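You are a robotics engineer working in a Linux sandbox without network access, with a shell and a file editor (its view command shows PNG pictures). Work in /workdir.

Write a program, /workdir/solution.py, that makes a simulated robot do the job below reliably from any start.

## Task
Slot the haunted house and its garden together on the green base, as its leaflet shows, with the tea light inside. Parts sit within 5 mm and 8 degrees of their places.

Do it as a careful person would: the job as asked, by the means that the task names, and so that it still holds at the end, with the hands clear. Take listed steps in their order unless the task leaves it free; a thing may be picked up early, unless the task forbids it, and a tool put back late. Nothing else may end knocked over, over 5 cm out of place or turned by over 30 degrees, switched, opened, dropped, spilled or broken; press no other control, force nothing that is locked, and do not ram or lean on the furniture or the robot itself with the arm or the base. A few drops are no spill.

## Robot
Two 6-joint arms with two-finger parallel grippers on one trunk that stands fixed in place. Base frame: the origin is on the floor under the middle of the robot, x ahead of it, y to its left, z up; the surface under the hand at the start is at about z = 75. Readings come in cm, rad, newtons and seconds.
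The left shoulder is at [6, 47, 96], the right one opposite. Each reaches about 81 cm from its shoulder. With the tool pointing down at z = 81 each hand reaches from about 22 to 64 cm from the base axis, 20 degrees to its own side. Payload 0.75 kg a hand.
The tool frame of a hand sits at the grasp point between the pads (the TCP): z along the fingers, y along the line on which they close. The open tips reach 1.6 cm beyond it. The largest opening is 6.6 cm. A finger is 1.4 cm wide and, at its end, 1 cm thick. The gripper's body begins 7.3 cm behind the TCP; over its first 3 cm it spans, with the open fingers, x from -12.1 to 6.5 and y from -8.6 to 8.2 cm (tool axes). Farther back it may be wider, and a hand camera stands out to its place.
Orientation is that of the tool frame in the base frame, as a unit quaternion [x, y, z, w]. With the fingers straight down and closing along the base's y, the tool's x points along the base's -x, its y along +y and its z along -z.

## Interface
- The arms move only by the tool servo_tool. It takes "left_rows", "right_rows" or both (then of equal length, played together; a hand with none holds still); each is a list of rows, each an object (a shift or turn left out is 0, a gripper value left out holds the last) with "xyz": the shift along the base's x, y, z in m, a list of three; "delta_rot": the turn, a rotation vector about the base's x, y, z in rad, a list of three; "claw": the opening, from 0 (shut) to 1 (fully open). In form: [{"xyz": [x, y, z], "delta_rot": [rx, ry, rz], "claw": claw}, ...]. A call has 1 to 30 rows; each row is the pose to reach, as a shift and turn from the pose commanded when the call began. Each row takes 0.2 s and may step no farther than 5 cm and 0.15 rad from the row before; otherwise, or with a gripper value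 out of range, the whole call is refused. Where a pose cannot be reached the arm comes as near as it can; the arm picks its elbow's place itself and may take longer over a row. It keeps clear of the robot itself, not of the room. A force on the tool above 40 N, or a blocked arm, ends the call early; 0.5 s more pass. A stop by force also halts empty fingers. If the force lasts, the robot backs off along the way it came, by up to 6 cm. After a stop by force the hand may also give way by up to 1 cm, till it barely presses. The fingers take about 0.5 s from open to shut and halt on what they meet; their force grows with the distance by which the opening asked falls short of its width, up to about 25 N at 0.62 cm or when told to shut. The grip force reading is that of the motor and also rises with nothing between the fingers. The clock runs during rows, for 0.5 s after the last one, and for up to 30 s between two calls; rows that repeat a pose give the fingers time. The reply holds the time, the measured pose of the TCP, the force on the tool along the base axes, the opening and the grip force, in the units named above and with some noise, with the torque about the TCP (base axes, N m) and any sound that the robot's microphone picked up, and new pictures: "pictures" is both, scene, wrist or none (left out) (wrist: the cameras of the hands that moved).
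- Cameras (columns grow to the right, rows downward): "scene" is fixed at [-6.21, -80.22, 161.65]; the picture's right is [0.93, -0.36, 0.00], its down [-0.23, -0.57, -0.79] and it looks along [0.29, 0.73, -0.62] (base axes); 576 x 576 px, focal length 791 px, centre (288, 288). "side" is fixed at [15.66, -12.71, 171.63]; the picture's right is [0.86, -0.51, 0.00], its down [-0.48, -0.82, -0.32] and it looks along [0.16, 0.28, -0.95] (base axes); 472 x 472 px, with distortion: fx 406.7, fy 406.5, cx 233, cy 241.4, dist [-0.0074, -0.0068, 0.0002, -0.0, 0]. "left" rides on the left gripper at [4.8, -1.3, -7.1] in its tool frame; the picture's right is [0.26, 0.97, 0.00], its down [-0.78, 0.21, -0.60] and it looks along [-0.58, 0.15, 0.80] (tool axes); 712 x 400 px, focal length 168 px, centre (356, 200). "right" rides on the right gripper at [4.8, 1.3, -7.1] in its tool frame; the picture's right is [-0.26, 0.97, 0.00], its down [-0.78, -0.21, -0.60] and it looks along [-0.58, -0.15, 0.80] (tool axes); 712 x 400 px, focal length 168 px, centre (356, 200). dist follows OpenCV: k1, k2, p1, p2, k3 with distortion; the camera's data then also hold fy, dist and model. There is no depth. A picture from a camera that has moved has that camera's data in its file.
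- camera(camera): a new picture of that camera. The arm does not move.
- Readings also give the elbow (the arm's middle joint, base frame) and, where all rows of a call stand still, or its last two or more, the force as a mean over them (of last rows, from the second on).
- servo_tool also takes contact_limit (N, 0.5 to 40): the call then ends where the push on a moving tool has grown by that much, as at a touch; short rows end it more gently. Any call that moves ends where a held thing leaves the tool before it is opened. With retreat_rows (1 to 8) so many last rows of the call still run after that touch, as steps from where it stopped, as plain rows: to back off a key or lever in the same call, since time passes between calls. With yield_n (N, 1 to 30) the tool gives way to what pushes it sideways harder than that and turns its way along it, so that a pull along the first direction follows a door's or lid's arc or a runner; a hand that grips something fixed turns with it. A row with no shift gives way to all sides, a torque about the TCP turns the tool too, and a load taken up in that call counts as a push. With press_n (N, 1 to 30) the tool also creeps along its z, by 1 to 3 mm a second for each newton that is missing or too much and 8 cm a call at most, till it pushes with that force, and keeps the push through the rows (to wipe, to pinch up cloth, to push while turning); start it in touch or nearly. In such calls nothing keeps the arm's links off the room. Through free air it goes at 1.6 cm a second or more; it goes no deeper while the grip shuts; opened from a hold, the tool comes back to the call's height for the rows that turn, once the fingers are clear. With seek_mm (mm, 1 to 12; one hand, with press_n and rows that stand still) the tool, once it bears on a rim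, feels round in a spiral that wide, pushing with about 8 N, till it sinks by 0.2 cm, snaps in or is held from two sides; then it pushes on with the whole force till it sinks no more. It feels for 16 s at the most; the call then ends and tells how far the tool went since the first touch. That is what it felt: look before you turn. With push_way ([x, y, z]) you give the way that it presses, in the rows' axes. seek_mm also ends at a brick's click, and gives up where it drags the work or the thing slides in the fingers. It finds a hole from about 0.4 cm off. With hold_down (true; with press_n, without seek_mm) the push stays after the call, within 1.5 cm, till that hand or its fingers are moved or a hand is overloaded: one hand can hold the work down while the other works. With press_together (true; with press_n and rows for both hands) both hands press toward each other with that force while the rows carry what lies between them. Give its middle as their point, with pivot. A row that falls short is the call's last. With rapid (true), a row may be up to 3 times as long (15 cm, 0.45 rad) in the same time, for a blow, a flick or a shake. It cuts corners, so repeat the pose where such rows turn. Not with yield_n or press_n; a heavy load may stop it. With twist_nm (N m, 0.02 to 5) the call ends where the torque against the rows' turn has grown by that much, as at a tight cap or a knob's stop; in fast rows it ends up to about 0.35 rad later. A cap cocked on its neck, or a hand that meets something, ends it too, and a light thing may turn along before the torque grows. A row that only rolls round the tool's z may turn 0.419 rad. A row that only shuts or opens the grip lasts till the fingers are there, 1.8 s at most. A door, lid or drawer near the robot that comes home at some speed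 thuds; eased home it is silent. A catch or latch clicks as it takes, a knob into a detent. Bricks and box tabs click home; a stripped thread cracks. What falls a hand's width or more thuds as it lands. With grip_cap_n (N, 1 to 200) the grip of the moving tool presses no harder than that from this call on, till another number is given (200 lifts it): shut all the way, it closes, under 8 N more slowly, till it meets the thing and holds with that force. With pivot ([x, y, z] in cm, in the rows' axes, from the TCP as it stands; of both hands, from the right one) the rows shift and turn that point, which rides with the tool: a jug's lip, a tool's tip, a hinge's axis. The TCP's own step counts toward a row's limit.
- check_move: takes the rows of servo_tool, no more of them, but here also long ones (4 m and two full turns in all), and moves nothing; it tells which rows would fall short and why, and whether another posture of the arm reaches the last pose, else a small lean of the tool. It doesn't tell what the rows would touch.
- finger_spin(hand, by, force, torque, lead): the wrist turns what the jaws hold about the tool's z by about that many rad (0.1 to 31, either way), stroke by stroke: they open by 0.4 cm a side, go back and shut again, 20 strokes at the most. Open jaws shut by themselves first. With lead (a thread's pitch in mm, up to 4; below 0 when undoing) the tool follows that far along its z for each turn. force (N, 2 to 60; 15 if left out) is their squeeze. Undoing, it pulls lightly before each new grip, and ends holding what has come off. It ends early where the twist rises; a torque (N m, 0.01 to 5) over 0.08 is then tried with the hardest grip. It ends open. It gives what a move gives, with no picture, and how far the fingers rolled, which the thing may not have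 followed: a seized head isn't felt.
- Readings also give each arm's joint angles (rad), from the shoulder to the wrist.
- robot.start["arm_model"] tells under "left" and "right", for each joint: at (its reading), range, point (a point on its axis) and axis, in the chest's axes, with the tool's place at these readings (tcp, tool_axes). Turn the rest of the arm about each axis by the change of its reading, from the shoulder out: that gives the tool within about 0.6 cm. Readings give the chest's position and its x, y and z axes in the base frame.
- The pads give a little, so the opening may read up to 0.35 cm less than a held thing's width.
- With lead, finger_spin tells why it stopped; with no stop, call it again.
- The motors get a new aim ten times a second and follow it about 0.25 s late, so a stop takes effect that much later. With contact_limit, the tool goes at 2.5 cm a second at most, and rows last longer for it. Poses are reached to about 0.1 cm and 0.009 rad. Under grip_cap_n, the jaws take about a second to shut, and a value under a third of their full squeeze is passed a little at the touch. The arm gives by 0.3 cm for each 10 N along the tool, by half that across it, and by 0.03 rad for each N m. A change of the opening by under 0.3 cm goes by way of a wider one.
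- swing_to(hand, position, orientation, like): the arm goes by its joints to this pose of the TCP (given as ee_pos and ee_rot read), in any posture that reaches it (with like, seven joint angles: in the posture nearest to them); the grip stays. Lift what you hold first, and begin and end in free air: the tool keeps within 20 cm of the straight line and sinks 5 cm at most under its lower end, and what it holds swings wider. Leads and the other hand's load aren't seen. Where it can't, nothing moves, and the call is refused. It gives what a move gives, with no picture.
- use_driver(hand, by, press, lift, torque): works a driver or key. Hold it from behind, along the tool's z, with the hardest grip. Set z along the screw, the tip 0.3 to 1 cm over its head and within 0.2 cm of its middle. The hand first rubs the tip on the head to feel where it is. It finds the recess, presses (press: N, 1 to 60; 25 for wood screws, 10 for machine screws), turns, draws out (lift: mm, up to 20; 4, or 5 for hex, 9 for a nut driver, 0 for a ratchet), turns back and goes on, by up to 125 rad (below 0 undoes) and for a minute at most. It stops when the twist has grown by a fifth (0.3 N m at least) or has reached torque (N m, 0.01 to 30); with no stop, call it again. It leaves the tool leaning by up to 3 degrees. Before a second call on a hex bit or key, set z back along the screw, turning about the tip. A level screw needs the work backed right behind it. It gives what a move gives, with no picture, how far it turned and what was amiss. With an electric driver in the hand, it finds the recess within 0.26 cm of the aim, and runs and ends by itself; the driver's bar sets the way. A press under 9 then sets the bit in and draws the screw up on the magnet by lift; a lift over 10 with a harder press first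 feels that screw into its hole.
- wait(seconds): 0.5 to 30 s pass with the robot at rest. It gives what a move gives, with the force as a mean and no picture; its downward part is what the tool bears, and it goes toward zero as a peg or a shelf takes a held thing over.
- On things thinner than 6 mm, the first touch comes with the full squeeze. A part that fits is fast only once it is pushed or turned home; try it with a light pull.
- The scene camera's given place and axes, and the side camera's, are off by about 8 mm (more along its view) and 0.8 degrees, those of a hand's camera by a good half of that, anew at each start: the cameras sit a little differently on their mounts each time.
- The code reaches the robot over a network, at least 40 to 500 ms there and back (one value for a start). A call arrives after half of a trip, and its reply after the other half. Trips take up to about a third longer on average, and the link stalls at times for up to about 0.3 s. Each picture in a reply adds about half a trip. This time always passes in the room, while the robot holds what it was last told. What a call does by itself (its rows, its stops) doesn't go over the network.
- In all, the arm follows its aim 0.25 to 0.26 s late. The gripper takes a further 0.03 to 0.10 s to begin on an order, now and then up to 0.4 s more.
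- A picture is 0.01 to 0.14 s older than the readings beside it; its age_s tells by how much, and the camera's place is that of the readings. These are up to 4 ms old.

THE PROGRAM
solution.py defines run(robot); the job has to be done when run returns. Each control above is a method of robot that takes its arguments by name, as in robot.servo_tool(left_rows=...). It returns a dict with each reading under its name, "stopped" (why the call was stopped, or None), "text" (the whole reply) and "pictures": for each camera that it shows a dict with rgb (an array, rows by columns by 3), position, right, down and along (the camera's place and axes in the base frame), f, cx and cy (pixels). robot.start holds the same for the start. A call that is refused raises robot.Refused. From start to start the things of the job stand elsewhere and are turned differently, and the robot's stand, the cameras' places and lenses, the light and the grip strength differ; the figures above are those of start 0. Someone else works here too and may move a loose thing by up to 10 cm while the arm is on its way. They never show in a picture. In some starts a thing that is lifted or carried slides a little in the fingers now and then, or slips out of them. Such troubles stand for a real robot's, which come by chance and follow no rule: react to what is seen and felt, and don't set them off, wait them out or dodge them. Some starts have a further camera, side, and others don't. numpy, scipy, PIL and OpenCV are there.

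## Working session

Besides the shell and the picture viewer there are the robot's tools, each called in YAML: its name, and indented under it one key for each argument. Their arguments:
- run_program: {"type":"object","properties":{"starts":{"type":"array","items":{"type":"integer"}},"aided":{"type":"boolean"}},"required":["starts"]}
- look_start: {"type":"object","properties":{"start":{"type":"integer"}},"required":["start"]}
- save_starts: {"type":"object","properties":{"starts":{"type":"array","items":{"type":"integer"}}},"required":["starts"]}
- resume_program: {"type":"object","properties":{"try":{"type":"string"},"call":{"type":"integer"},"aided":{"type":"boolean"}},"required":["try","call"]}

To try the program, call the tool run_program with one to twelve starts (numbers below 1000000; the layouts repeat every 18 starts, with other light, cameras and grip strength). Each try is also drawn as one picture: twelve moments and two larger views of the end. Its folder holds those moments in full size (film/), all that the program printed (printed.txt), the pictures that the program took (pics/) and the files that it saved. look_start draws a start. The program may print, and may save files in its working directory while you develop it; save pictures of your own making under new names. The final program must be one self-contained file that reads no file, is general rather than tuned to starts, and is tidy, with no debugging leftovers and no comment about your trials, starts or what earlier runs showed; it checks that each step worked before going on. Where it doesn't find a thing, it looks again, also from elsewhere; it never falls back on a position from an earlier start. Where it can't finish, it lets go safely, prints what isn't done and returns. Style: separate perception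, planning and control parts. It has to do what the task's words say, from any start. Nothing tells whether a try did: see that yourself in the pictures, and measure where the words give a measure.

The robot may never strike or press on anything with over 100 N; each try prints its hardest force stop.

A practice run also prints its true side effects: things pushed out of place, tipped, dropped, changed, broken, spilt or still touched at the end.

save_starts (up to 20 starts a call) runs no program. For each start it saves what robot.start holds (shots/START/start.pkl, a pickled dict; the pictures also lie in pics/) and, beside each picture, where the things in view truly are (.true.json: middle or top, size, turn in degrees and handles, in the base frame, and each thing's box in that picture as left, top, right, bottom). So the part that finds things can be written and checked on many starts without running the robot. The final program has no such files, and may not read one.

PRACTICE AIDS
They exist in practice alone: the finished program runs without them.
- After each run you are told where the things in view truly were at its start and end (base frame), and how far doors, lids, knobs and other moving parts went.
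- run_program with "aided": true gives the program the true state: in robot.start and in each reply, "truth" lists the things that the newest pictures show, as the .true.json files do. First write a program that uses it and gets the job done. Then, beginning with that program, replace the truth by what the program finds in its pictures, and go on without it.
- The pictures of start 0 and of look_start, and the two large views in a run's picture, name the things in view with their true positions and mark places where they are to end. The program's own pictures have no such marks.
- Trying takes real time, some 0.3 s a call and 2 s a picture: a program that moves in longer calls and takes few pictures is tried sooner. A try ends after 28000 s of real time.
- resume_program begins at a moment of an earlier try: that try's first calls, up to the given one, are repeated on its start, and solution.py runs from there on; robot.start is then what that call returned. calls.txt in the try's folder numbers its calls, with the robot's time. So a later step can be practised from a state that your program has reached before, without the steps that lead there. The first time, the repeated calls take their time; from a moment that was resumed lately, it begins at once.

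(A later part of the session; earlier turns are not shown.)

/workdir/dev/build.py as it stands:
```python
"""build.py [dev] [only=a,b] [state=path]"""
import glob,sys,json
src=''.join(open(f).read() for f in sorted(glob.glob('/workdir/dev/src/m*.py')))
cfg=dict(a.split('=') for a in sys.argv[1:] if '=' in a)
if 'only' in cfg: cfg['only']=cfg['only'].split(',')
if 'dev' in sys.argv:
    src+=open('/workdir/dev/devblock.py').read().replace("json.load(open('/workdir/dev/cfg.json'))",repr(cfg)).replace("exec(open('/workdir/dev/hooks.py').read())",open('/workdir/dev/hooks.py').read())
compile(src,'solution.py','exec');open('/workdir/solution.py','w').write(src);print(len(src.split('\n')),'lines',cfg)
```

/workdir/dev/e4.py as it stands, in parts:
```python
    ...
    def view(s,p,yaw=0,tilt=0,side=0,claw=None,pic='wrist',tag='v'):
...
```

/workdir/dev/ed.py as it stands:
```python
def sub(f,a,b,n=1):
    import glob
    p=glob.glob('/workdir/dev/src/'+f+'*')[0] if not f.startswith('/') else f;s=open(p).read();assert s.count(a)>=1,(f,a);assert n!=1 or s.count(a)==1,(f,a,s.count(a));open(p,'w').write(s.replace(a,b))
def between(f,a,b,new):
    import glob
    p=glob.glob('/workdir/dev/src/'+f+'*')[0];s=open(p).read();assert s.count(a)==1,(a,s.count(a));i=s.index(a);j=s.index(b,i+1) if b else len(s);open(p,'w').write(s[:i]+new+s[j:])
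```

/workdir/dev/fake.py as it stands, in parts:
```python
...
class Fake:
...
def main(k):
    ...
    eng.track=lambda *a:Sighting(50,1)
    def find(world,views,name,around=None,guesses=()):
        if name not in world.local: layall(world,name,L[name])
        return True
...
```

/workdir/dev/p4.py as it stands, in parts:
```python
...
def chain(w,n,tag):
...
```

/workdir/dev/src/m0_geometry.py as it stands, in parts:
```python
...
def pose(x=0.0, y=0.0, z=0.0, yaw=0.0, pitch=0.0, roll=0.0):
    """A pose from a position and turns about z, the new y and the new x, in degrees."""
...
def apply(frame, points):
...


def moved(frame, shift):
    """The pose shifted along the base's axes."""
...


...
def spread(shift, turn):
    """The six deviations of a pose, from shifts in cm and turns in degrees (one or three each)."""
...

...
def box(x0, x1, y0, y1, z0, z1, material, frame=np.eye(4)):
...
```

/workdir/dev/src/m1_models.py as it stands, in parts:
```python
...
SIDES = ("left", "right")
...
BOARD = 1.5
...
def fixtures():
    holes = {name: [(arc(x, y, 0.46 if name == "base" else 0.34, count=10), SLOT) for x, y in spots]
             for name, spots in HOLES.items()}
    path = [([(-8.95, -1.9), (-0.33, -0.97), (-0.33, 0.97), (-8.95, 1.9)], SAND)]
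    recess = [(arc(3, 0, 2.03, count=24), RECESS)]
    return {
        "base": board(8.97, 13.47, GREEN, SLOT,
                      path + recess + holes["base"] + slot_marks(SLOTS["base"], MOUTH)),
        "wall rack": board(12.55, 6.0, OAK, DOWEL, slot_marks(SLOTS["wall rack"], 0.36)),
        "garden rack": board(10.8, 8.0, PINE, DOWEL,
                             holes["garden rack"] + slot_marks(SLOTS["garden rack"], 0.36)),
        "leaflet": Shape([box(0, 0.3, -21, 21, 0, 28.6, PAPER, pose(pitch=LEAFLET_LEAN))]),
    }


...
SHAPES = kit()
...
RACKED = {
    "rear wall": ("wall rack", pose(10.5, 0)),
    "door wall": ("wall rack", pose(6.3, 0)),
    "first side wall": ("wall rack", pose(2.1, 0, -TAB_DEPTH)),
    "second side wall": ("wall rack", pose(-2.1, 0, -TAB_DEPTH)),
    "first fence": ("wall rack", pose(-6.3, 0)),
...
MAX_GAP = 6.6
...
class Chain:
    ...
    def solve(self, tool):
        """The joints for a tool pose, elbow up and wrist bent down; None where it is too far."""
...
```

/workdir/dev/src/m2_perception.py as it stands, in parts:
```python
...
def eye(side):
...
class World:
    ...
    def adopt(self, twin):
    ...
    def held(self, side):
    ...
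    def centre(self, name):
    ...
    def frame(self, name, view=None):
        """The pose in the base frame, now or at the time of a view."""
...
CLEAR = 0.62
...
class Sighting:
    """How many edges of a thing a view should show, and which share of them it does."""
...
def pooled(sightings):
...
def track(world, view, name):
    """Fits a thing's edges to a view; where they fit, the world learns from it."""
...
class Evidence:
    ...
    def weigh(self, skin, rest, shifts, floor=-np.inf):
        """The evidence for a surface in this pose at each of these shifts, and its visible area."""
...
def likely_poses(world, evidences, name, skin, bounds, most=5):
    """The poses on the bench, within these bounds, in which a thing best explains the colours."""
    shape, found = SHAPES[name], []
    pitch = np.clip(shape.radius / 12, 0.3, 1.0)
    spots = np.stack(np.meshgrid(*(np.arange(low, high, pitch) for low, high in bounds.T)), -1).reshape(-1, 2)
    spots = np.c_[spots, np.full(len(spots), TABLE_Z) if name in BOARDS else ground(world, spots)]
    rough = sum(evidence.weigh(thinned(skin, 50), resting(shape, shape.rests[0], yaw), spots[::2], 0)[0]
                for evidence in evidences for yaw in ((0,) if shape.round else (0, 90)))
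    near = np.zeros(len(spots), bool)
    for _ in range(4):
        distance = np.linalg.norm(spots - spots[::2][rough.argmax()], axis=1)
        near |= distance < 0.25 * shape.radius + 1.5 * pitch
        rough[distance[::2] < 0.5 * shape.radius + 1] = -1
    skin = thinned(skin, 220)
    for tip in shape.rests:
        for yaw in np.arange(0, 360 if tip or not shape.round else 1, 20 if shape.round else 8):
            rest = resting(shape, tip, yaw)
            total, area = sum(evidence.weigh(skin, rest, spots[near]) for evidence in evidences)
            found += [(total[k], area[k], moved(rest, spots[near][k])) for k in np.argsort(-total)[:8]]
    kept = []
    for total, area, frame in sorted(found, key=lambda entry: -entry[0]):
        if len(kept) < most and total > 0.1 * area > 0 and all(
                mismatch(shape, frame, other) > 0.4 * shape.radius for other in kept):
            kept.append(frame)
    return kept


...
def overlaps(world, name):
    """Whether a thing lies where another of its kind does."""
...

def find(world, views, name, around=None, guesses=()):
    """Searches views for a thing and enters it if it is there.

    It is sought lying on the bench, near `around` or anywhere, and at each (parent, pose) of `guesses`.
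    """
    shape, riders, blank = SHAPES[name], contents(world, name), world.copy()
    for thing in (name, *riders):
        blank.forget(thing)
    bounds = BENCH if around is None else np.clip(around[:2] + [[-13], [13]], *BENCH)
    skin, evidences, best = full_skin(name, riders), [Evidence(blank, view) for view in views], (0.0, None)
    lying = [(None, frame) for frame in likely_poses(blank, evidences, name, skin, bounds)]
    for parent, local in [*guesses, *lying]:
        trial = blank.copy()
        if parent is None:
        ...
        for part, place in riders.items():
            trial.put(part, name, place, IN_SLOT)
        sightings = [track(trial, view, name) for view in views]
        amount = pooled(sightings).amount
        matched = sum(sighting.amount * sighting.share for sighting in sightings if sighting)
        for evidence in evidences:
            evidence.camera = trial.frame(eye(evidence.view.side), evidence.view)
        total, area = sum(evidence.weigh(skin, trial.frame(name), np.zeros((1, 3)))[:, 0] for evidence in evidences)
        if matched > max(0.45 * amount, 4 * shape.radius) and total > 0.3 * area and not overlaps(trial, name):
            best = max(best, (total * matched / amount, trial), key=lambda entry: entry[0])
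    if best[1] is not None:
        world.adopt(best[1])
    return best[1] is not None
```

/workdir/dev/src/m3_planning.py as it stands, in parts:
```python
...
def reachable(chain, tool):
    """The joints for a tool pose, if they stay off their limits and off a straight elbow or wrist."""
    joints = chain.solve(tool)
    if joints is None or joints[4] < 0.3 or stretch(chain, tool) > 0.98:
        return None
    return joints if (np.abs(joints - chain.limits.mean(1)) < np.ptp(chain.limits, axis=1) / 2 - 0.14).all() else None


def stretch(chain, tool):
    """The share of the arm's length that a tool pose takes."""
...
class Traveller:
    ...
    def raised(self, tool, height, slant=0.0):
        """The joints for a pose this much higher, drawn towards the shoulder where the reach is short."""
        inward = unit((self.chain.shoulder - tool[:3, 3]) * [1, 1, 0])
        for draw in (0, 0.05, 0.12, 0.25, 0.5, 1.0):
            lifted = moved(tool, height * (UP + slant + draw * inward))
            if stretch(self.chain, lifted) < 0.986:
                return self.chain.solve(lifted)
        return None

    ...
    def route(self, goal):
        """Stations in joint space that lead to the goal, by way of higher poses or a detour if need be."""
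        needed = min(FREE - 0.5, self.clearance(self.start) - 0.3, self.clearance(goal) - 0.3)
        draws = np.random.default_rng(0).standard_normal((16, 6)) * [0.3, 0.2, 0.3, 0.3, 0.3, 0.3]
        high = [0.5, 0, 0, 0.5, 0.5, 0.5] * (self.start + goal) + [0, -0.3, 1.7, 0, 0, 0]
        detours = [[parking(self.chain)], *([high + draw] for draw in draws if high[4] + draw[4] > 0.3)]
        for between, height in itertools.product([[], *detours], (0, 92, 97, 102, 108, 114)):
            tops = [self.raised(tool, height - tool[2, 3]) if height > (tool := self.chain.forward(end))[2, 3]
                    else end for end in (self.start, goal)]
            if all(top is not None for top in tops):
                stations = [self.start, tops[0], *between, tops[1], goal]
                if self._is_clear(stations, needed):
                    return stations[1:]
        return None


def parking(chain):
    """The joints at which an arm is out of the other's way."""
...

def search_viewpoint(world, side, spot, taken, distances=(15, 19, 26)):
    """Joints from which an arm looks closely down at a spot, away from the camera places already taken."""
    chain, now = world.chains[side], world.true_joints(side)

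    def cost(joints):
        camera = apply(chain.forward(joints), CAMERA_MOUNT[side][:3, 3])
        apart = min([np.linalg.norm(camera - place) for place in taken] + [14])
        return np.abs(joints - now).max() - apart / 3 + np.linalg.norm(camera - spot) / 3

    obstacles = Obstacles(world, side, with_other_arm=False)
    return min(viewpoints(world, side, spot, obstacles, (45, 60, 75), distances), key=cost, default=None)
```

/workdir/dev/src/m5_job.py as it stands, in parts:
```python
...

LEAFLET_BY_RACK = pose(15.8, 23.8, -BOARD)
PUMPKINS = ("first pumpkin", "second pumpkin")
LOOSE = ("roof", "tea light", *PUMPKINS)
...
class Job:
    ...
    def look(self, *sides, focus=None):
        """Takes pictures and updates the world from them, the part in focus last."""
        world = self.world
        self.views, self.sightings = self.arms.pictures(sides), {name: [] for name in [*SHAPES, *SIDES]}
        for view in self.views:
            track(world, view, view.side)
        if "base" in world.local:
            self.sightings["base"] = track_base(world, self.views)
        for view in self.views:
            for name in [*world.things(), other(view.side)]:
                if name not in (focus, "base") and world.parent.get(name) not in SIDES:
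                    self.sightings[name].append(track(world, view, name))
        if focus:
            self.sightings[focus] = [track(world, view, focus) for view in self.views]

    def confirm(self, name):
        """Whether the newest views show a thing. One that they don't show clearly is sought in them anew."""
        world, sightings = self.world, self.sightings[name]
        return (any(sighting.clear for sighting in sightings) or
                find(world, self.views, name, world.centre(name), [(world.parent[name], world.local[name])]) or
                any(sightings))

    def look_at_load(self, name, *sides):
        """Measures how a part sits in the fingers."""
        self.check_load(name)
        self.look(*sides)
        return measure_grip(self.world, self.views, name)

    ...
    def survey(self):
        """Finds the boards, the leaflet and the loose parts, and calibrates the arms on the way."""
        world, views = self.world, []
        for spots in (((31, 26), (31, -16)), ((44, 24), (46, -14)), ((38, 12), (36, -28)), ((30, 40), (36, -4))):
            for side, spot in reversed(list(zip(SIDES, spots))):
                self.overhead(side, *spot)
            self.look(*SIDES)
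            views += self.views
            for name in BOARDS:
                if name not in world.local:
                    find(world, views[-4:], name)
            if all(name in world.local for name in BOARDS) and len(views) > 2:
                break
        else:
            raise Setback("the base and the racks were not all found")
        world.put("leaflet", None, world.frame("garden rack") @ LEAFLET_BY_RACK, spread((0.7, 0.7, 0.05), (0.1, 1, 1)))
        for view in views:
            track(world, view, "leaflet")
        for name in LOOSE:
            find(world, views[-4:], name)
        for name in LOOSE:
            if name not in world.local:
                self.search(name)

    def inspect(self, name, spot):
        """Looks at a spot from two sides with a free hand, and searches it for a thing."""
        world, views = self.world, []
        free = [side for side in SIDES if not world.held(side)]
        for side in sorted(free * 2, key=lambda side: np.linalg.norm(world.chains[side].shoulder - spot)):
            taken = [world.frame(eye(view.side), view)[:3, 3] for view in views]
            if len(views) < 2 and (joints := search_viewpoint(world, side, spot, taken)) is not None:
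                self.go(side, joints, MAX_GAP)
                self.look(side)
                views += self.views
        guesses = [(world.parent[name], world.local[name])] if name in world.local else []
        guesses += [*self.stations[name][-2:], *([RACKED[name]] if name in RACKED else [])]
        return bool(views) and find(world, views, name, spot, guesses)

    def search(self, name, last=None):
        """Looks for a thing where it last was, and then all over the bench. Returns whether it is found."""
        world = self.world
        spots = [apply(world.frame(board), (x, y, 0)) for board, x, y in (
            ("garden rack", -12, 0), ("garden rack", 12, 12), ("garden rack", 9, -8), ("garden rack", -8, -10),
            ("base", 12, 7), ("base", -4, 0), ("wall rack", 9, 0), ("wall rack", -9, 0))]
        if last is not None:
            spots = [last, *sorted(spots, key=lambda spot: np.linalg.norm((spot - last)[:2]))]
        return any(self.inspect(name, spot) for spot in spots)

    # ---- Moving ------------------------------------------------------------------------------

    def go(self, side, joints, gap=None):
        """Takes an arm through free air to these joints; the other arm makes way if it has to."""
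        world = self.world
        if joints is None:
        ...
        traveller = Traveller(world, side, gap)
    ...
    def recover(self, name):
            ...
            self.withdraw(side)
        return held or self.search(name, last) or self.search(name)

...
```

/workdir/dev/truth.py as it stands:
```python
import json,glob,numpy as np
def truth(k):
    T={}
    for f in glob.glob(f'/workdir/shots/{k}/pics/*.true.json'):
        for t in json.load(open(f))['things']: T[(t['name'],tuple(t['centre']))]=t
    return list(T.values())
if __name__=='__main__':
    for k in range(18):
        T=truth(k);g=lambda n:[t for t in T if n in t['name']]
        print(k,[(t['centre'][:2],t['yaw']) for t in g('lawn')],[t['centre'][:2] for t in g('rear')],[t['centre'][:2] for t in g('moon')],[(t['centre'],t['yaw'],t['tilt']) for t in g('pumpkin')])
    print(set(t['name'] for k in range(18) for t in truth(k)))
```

View /workdir/dev/a.png

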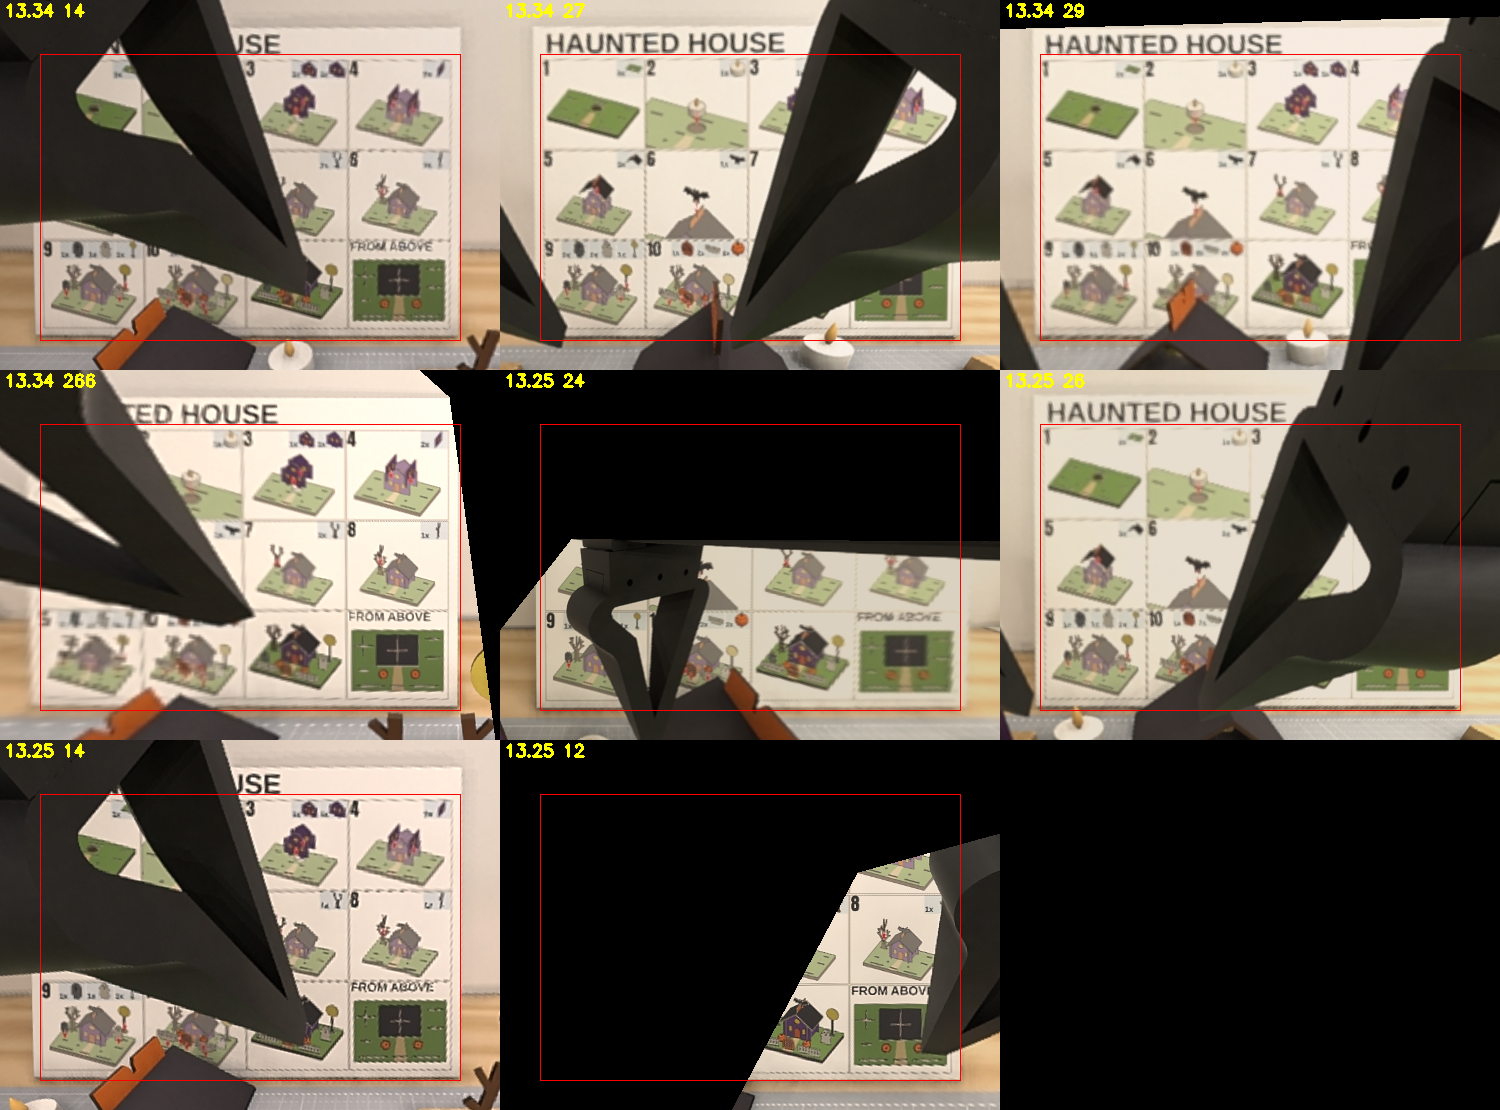

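```bash
cd /workdir && python3 - <<'E'
import sys;sys.path.insert(0,'dev')
from ed import *
sub('m1',"box(0, 0.3, -21, 21, 0, 28.6, PAPER","box(0, 0.3, -21.4, 21.4, 0, 31.2, PAPER")
sub('m5',"LEAFLET_BY_RACK = pose(15.8, 23.8, -BOARD)","LEAFLET_BY_RACK = pose(15.8, 24.1, -BOARD)")
sub('m5',"spread((0.7, 0.7, 0.05), (0.1, 1, 1)))","spread((0.5, 0.5, 0.05), (0.1, 0.3, 0.7)))")
sub('m2',"if len(kept) < most and total > 0.1 * area > 0 and all(","if len(kept) < most and total > 0 and all(")
sub('m2',"for total, area, frame in sorted(found","for total, frame in sorted(found")
sub('m2',"""            total, area = sum(evidence.weigh(skin, rest, spots[near]) for evidence in evidences)
            found += [(total[k], area[k], moved(rest, spots[near][k])) for k in np.argsort(-total)[:8]]""",
"""            total = sum(evidence.weigh(skin, rest, spots[near])[0] for evidence in evidences)
            found += [(total[k], moved(rest, spots[near][k])) for k in np.argsort(-total)[:8]]""")
sub('m2',"def find(world, views, name, around=None, guesses=()):","def find(world, views, name, around=None, guesses=(), least=0.45):")
sub('m2','''    It is sought lying on the bench, near `around` or anywhere, and at each (parent, pose) of `guesses`.
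''','''    It is sought lying on the bench, near `around` or anywhere, and at each (parent, pose) of `guesses`.
    The `least` share of its edges has to show, and more where its colours speak less for it.
''')
sub('m2',"""        if matched > max(0.45 * amount, 4 * shape.radius) and total > 0.3 * area and not overlaps(trial, name):
            best = max(best, (total * matched / amount, trial), key=lambda entry: entry[0])
""","""        needed = max(least, 0.68 - 0.5 * total / (area + 1e-9))
        if matched > max(needed * amount, 4 * shape.radius) and not overlaps(trial, name):
            best = max(best, ((total + 0.4 * area) * (matched / amount) ** 2, trial), key=lambda entry: entry[0])
""")
sub('m5',"""        if focus:
            self.sightings[focus] = [track(world, view, focus) for view in self.views]
""","""        for name in ("base", *LOOSE):
            seen = pooled(self.sightings[name])
            if seen.amount > 12 * SHAPES[name].radius and seen.share < 0.33 and world.parent[name] is None:
                find(world, self.views, name, world.centre(name), least=CLEAR)
        if focus:
            self.sightings[focus] = [track(world, view, focus) for view in self.views]
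""")
sub('m5','"""Takes pictures and updates the world from them, the part in focus last."""','"""Takes pictures and updates the world from them, also for what was moved, the part in focus last."""')
between('m5',"        world, sightings = self.world, self.sightings[name]\n","    def look_at_load",'''        world, sightings = self.world, self.sightings[name]
        if any(sighting.clear for sighting in sightings):
            return True
        least = max([0.45] + [sighting.share for sighting in sightings if sighting])
        guess = world.parent[name], world.local[name]
        return find(world, self.views, name, world.centre(name), [guess], least) or any(sightings)

''')
between('m5',"        for name in LOOSE:\n            find(world, views[-4:], name)","    # ---- Moving",'''        for name in LOOSE:
            find(world, views[-4:], name)
        for name in LOOSE:
            if name not in world.local and not find(world, self.views, name):
                self.search(name)

    def inspect(self, name, spot, closely):
        """Looks at a spot from two sides with a free hand, and searches it or all in view for a thing."""
        world, views = self.world, []
        free = [side for side in SIDES if not world.held(side)]
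        distances = (15, 19, 26) if closely and SHAPES[name].radius < 4 else (24, 29)
        for side in sorted(free * 2, key=lambda side: np.linalg.norm(world.chains[side].shoulder - spot)):
            taken = [world.frame(eye(view.side), view)[:3, 3] for view in views]
            if len(views) < 2 and (joints := search_viewpoint(world, side, spot, taken, distances)) is not None:
                self.go(side, joints, MAX_GAP)
                self.look(side)
                views += self.views
        guesses = [(world.parent[name], world.local[name])] if name in world.local else []
        guesses += [*self.stations[name][-2:], *([RACKED[name]] if name in RACKED else [])]
        return bool(views) and find(world, views, name, spot if closely else None, guesses)

    def search(self, name, last=None):
        """Looks for a thing where it last was, and then all over the bench. Returns whether it is found."""
        world = self.world
        spots = [apply(world.frame(board), (x, y, 0)) for board, x, y in (
            ("base", 12, 2), ("garden rack", -12, 0), ("garden rack", 9, -8), ("garden rack", 12, 12),
            ("garden rack", -8, -10), ("wall rack", 9, -6), ("base", -6, 0), ("wall rack", -9, 0))]
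        if last is not None:
            if self.inspect(name, last, True):
                return True
            spots.sort(key=lambda spot: np.linalg.norm((spot - last)[:2]))
        return any(self.inspect(name, spot, False) for spot in spots)

''')
sub('m3',"def search_viewpoint(world, side, spot, taken, distances=(15, 19, 26)):","def search_viewpoint(world, side, spot, taken, distances):")
sub('m3',"return held or" if 0 else """    return joints if (np.abs(joints - chain.limits.mean(1)) < np.ptp(chain.limits, axis=1) / 2 - 0.14).all() else None
""","""    return joints if off_limits(chain, joints, 0.14) else None


def off_limits(chain, joints, margin):
    return bool((joints > chain.limits[:, 0] + margin).all() and (joints < chain.limits[:, 1] - margin).all())
""")
sub('m3',"""            if stretch(self.chain, lifted) < 0.986:
                return self.chain.solve(lifted)
""","""            if stretch(self.chain, lifted) < 0.986 - 0.0012 * min(height, 10):
                joints = self.chain.solve(lifted)
                if joints is not None and off_limits(self.chain, joints, 0.1):
                    return joints
""")
sub('m3',"""        detours = [[parking(self.chain)], *([high + draw] for draw in draws if high[4] + draw[4] > 0.3)]
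""","""        detours = [[parking(self.chain)], *([joints] for joints in high + draws
                                            if joints[4] > 0.3 and off_limits(self.chain, joints, 0.14))]
""")
sub('m3',"off_limits","within_limits",0)
sub('/workdir/dev/fake.py',"def find(world,views,name,around=None,guesses=()):","def find(world,views,name,around=None,guesses=(),least=0):")
E
grep -n "return held or" dev/src/m5*; (python3 dev/fake.py 16 7 > dev/o1.txt 2>&1 &) ; python3 dev/fake.py 5 3 > dev/o2.txt 2>&1; sleep 15; grep -hE "False cpu|TOTAL|parts|Not|: |JUMP|Error" dev/o1.txt dev/o2.txt | cut -c1-170
```

```text
369:        return held or self.search(name, last) or self.search(name)
All parts are in their places.
TOTAL 16 36.18971800804138 516 2603 205
All parts are in their places.
TOTAL 7 47.247854232788086 495 2543 198
All parts are in their places.
TOTAL 5 42.14712834358215 524 2736 207
All parts are in their places.
TOTAL 3 37.654444217681885 450 2330 178
```

```bash
cd /workdir && python3 - <<'E'
import sys;sys.path.insert(0,'dev')
from ed import *
between('m2',"    best = (0.0, world, [Sighting()])\n","def track_base",'''    results = []
    for handicap, trial in trials:
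        sightings = [track(trial, view, name) for view in views]
        results.append((any(sightings), pooled(sightings).share - handicap, trial, sightings))
        if any(sightings) and pooled(sightings).share > enough:
            break
    seen, _, trial, sightings = max(results, key=lambda result: result[:2])
    if seen:
        world.adopt(trial)
    return sightings


''')
E
python3 dev/fake.py 0 | tail -2; python3 dev/build.py dev; cp -r dev/src dev/bak/src5
```

```text
All parts are in their places.
TOTAL 0 40.75340247154236 456 2485 178
2453 lines {}
```

run_program:
  starts: [20,22,26,27,28,30,31,32,33,35,37,42]

```text
start 20: the program ran to its end; ended at 1048 s after 602 calls; force stops 0; side effects: none; picture: runs/014_start20/film.png
truly, at the start (base frame, cm): slotted lawn base middle [37.9, 10.9, 75.7], turned -84.0 degrees; rear house wall middle [52.5, 34.5, 81.2], turned -90.0 degrees; door house wall middle [48.3, 34.5, 81.2], turned -90.0 degrees; short house wall middle [44.1, 34.5, 78.8], turned -90.0 degrees; short house wall middle [39.9, 34.5, 78.8], turned -90.0 degrees; plywood bat middle [40.8, -17.8, 77.2], turned -90.0 degrees; forked tree middle [49.2, -9.8, 80.9], turned -90.0 degrees; tall tree middle [49.2, -18.4, 80.9], turned -90.0 degrees; plywood moon middle [53.4, -14.0, 81.5], turned -90.0 degrees; plywood ghost middle [45.0, -18.0, 78.8], turned -90.0 degrees; plywood gravestone middle [40.8, -9.8, 77.9], turned -90.0 degrees; picket fence middle [35.7, 34.5, 77.4], turned -90.0 degrees; picket fence middle [31.5, 34.5, 77.4], turned -90.0 degrees; garden gate middle [45.0, -9.8, 78.3], turned -90.0 degrees; wooden pumpkin middle [56.2, -25.8, 76.8], turned -94.0 degrees; wooden pumpkin middle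 [29.0, -15.8, 76.8], turned 98.0 degrees
truly, at the end (base frame, cm): slotted lawn base middle [38.1, 11.1, 75.7], turned -84.0 degrees; rear house wall middle [44.3, 11.8, 81.2], turned -85.0 degrees; door house wall middle [38.0, 11.2, 81.2], turned -84.0 degrees; short house wall middle [41.5, 7.5, 79.8], turned 6.0 degrees; short house wall middle [40.8, 15.4, 79.8], turned 6.0 degrees; plywood bat middle [41.1, 11.5, 89.0], turned -84.0 degrees; forked tree middle [41.4, 21.6, 80.9], turned -84.0 degrees; tall tree middle [41.4, 21.6, 81.9], turned 5.0 degrees; plywood moon middle [45.5, 1.5, 81.5], turned -85.0 degrees; plywood ghost middle [40.1, 0.9, 78.8], turned -84.0 degrees; plywood gravestone middle [34.4, 20.8, 77.9], turned -85.0 degrees; picket fence middle [31.6, 2.7, 77.4], turned -84.0 degrees; picket fence middle [30.0, 18.2, 77.4], turned -84.0 degrees; garden gate middle [30.8, 10.4, 78.3], turned -84.0 degrees; wooden pumpkin middle [34.8, 5.6, 77.5], turned -64.0 degrees; wooden pumpkin middle [33.9, 14.9, 77.5], turned 179.0 degrees
[567 993s]    look r: base (192, 0.87) F (85, 0.75) | l: base (204, 0.84) F (85, 0.76)  in base [-7.42 -7.79  0.08] [-0.15  0.68 -0.19] 
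[567 993s] ===== second fence 
[567 993s] take second fence left lean 0 pinch [0.  2.2 1.7] at [31.78 34.61 76.48] tilt 0 -> base True
[569 999s]    look l: base (89, 0.73) F (101, 0.86)  in base [-4.31 23.98  0.1 ] [ 0.05 -0.38 -5.56] 
[570 1001s]     settle 1 calls -> 0.9 [0.17 0.22 0.01] [-0.4   0.17 -0.63]
[571 1002s]     line True asked [ 0.22  0.16 -1.92] got [ 0.39  0.19 -1.98] force [0.5, -0.6, 2.0] gap 1.89
[572 1003s]     settle 1 calls -> 0.4 [ 0.03  0.02 -0.06] [-0.33  0.01  0.24]
[573 1004s]   grip -> 0.00 gap 0.17 force 32.7
[576 1008s]    look l: base (0, 0.0) F (52, 0.77)  in base [-4.3  23.83  3.89] [ 0.08  0.55 -5.23] tip [-0.02  2.37  1.78] lean 1 True 
[576 1008s] put second fence left base True [-7.4  7.8  0. ]
[579 1013s]    look r: base (215, 0.84) F (58, 0.77) | l: base (241, 0.89) F (55, 0.71)  in base [-7.57  8.24  5.37] [ 0.87  0.04 -0.21] tip [-0.    2.33  1.66] lean 1 True 
[580 1015s]     settle 1 calls -> 0.6 [-0.12  0.05 -0.02] [ 0.25  0.47 -0.07]
[582 1017s]     settle 2 calls -> 0.9 [-0.    0.05  0.13] [ 0.27 -0.05 -0.12]
[583 1018s]    look l: base (238, 0.86) F (54, 0.78)  in base [-7.26  7.58  1.29] [-0.03 -0.64 -0.23] tip [-0.    2.35  1.74] lean 1 True 
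[588 1023s]     settle 5 calls -> 0.8 [-0.11 -0.03 -0.17] [-0.3   0.31  0.43]
[589 1024s]     dip True asked 0.89 got [-0.23  0.26 -0.8 ] force [0.5, 0.1, 2.0]
[590 1025s]     line True asked [ 0.    0.   -0.85] got [-0.01 -0.1  -0.8 ] force [1.7, -2.4, 2.5] gap 0.17
[591 1027s]    STOP stopped in row 2 (left hand): the force on the tool changed by as much as was asked; the commanded pose now li
[591 1027s]     line False asked [ 0.01  0.1  -0.85] got [-0.    0.   -0.14] force [-0.1, 1.5, 1.6] gap 0.17
[592 1028s]    look r: base (197, 0.87) F (70, 0.75) | l: base (304, 0.87) F (45, 0.77)  in base [-7.47  7.83  0.08] [-0.32 -0.11 -0.31] tip [-0.    2.33  1.61] lean 0 True 
[592 1028s]   sits -> True h 0.08 [0.11 0.46]
[594 1031s]   grip -> 1.10 gap 1.09 force 0.1
[596 1033s]    look r: base (214, 0.84) F (84, 0.76) | l: base (277, 0.89) F (81, 0.74)  in base [-7.42  7.81  0.06] [-0.11  0.26  0.24] 
[596 1033s] review 
[598 1037s]    look l: base (184, 0.84) 
[598 1037s] park left
[601 1043s]    look r: base (327, 0.87) 
[601 1043s] park right
the arm could not make way
All parts are in their places.
[602 1048s] cpu 132.68910609800002

start 22: the program ran to its end; ended at 1237 s after 637 calls; force stops 0; side effects: none; picture: runs/014_start22/film.png
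truly, at the start (base frame, cm): slotted lawn base middle [37.5, 13.9, 75.7], turned -86.0 degrees; rear house wall middle [52.5, 39.5, 81.2], turned -90.0 degrees; door house wall middle [48.3, 39.5, 81.2], turned -90.0 degrees; short house wall middle [44.1, 39.5, 78.8], turned -90.0 degrees; short house wall middle [39.9, 39.5, 78.8], turned -90.0 degrees; plywood bat middle [40.8, -12.8, 77.2], turned -90.0 degrees; forked tree middle [49.2, -4.8, 80.9], turned -90.0 degrees; tall tree middle [49.2, -13.4, 80.9], turned -90.0 degrees; plywood moon middle [53.4, -9.0, 81.5], turned -90.0 degrees; plywood ghost middle [45.0, -13.0, 78.8], turned -90.0 degrees; plywood gravestone middle [40.8, -4.8, 77.9], turned -90.0 degrees; picket fence middle [35.7, 39.5, 77.4], turned -90.0 degrees; picket fence middle [31.5, 39.5, 77.4], turned -90.0 degrees; garden gate middle [45.0, -4.8, 78.3], turned -90.0 degrees; wooden pumpkin middle [60.2, -10.7, 76.8], turned -122.0 degrees; wooden pumpkin middle [56.4, 0.5, 76.8], turned 57.0 degrees
truly, at the end (base frame, cm): slotted lawn base middle [37.9, 14.4, 75.7], turned -86.0 degrees; rear house wall middle [44.1, 14.8, 81.2], turned -86.0 degrees; door house wall middle [37.7, 14.4, 81.2], turned -86.0 degrees; short house wall middle [41.2, 10.7, 79.8], turned 4.0 degrees; short house wall middle [40.6, 18.6, 79.8], turned -176.0 degrees; plywood bat middle [41.0, 14.6, 89.0], turned -86.0 degrees; forked tree middle [41.4, 24.7, 80.9], turned -86.0 degrees; tall tree middle [41.4, 24.7, 81.9], turned 5.0 degrees; plywood moon middle [45.0, 4.6, 81.5], turned -86.0 degrees; plywood ghost middle [39.7, 4.2, 78.8], turned -86.0 degrees; plywood gravestone middle [34.3, 24.2, 77.9], turned -86.0 degrees; picket fence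 middle [31.1, 6.0, 77.4], turned -85.0 degrees; picket fence middle [29.9, 21.6, 77.4], turned -85.0 degrees; garden gate middle [30.5, 13.9, 78.3], turned -86.0 degrees; wooden pumpkin middle [34.4, 8.9, 77.5], turned -132.0 degrees; wooden pumpkin middle [33.7, 18.2, 77.5], turned -106.0 degrees
===== second fence 
[596 1158s] take second fence left lean 0 pinch [0.  2.2 1.7] at [31.12 39.53 76.53] tilt 0 -> base True
[599 1166s]    look l: base (19, 0.85) F (88, 0.83)  in base [-4.49 25.63  0.08] [ 0.06 -0.4  -4.18] 
[600 1168s]     settle 1 calls -> 0.4 [0.04 0.11 0.07] [ 0.28  0.43 -0.12]
[601 1170s]     line True asked [ 0.12  0.03 -1.97] got [ 0.02  0.08 -2.02] force [1.1, -0.1, 3.0] gap 1.87
[601 1170s]     settle 0 calls -> 0.9 [-0.05  0.11 -0.05] [-0.34  0.05 -0.04]
[602 1171s]   grip -> 0.00 gap 0.15 force 32.6
[605 1174s]    look l: base (0, 0.0) F (47, 0.79)  in base [-4.56 25.47  3.9 ] [ 0.28 -0.07 -4.69] tip [-0.01  2.37  1.65] lean 1 True 
[605 1174s] put second fence left base True [-7.4  7.8  0. ]
[608 1180s]    look r: base (173, 0.82) F (74, 0.81) | l: base (255, 0.88) F (43, 0.76)  in base [-7.4   8.37  5.51] [ 0.91  0.61 -0.01] tip [-0.01  2.37  1.66] lean 1 True 
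[610 1183s]     settle 2 calls -> 0.4 [0.08 0.03 0.04] [ 0.33 -0.81 -0.06]
[615 1189s]     settle 5 calls -> 1.0 [-0.02  0.14 -0.04] [ 0.35  0.23 -0.89]
[616 1190s]    look l: base (298, 0.85) F (53, 0.79)  in base [-7.25  7.45  1.6 ] [-0.85 -0.89  0.95] tip [-0.01  2.36  1.63] lean 0 True 
[616 1190s]     settle 0 calls -> 1.0 [ 0.03  0.14 -0.07] [ 0.19  0.33 -0.95]
[617 1192s]     dip True asked 0.80 got [-0.22  0.16 -0.67] force [1.2, 0.7, 7.1]
[618 1193s]     line True asked [ 0.    0.   -0.85] got [-0.    0.09 -0.92] force [1.8, 0.6, 10.7] gap 0.15
[619 1194s]    STOP stopped in row 3 (left hand): the force on the tool changed by as much as was asked; the commanded pose now li
[619 1194s]     line False asked [ 0.   -0.09 -0.83] got [ 0.01 -0.01 -0.04] force [-1.8, -0.3, 1.0] gap 0.15
[620 1196s]    look r: base (149, 0.86) F (73, 0.82) | l: base (300, 0.84) F (46, 0.77)  in base [-7.4   7.8   0.04] [ 0.07 -0.21  0.62] tip [-0.02  2.35  1.57] lean 1 True 
[620 1196s]   sits -> True h 0.04 [0.04 0.66]
[622 1200s]   grip -> 1.10 gap 1.07 force 0.0
[624 1202s]    look r: base (173, 0.84) F (87, 0.82) | l: base (257, 0.87) F (67, 0.79)  in base [-7.41  7.77  0.04] [-0.07  0.36  0.27] 
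[624 1202s] review 
[626 1206s]    look l: base (184, 0.86) 
[626 1206s] park left
[629 1213s]    look r: base (228, 0.87) 
[629 1213s] park right
[632 1222s]    look l: base (233, 0.83) 
[632 1222s] park left
[635 1231s]    look r: base (139, 0.83) 
[635 1231s]   review -> []
[635 1231s] park left
[636 1232s] park right
All parts are in their places.
[637 1236s] cpu 153.01446704399999

start 26: the program ran to its end; ended at 1508 s after 733 calls; force stops 0; side effects: none; picture: runs/014_start26/film.png
truly, at the start (base frame, cm): slotted lawn base middle [31.6, 10.4, 75.7], turned -93.0 degrees; rear house wall middle [47.5, 34.5, 81.2], turned -90.0 degrees; door house wall middle [43.3, 34.5, 81.2], turned -90.0 degrees; short house wall middle [39.1, 34.5, 78.8], turned -90.0 degrees; short house wall middle [34.9, 34.5, 78.8], turned -90.0 degrees; plywood bat middle [35.8, -17.8, 77.2], turned -90.0 degrees; forked tree middle [44.2, -9.8, 80.9], turned -90.0 degrees; tall tree middle [44.2, -18.4, 80.9], turned -90.0 degrees; plywood moon middle [48.4, -14.0, 81.5], turned -90.0 degrees; plywood ghost middle [40.0, -18.0, 78.8], turned -90.0 degrees; plywood gravestone middle [35.8, -9.8, 77.9], turned -90.0 degrees; picket fence middle [30.7, 34.5, 77.4], turned -90.0 degrees; picket fence middle [26.5, 34.5, 77.4], turned -90.0 degrees; garden gate middle [40.0, -9.8, 78.3], turned -90.0 degrees; wooden pumpkin middle [24.5, -12.8, 76.8], turned 52.0 degrees; wooden pumpkin middle [56.2, -15.9, 76.3], turned -75.0 degrees
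truly, at the end (base frame, cm): slotted lawn base middle [31.8, 10.8, 75.7], turned -93.0 degrees; rear house wall middle [38.0, 10.4, 81.2], turned -94.0 degrees; door house wall middle [31.6, 10.8, 81.2], turned -93.0 degrees; short house wall middle [34.5, 6.6, 79.8], turned -4.0 degrees; short house wall middle [35.0, 14.6, 79.8], turned -4.0 degrees; plywood bat middle [34.9, 10.6, 89.0], turned -93.0 degrees; forked tree middle [36.7, 20.5, 80.9], turned -93.0 degrees; tall tree middle [36.6, 20.6, 81.9], turned -3.0 degrees; plywood moon middle [37.2, 0.1, 81.5], turned -93.0 degrees; plywood ghost middle [32.2, 0.4, 78.8], turned -94.0 degrees; plywood gravestone middle [29.6, 21.0, 77.9], turned -94.0 degrees; picket fence middle [23.9, 3.5, 77.4], turned -93.0 degrees; picket fence middle [24.9, 19.0, 77.4], turned -93.0 degrees; garden gate middle [24.4, 11.2, 78.3], turned -93.0 degrees; wooden pumpkin middle [28.2, 15.2, 77.5], turned -54.0 degrees; wooden pumpkin middle [27.6, 5.9, 77.5], turned 150.0 degrees
 | l: base (211, 0.83) F (90, 0.63)  in base [-7.43 -7.76  0.08] [ 0.34 -0.09 -0.21] 
[695 1430s] ===== second fence 
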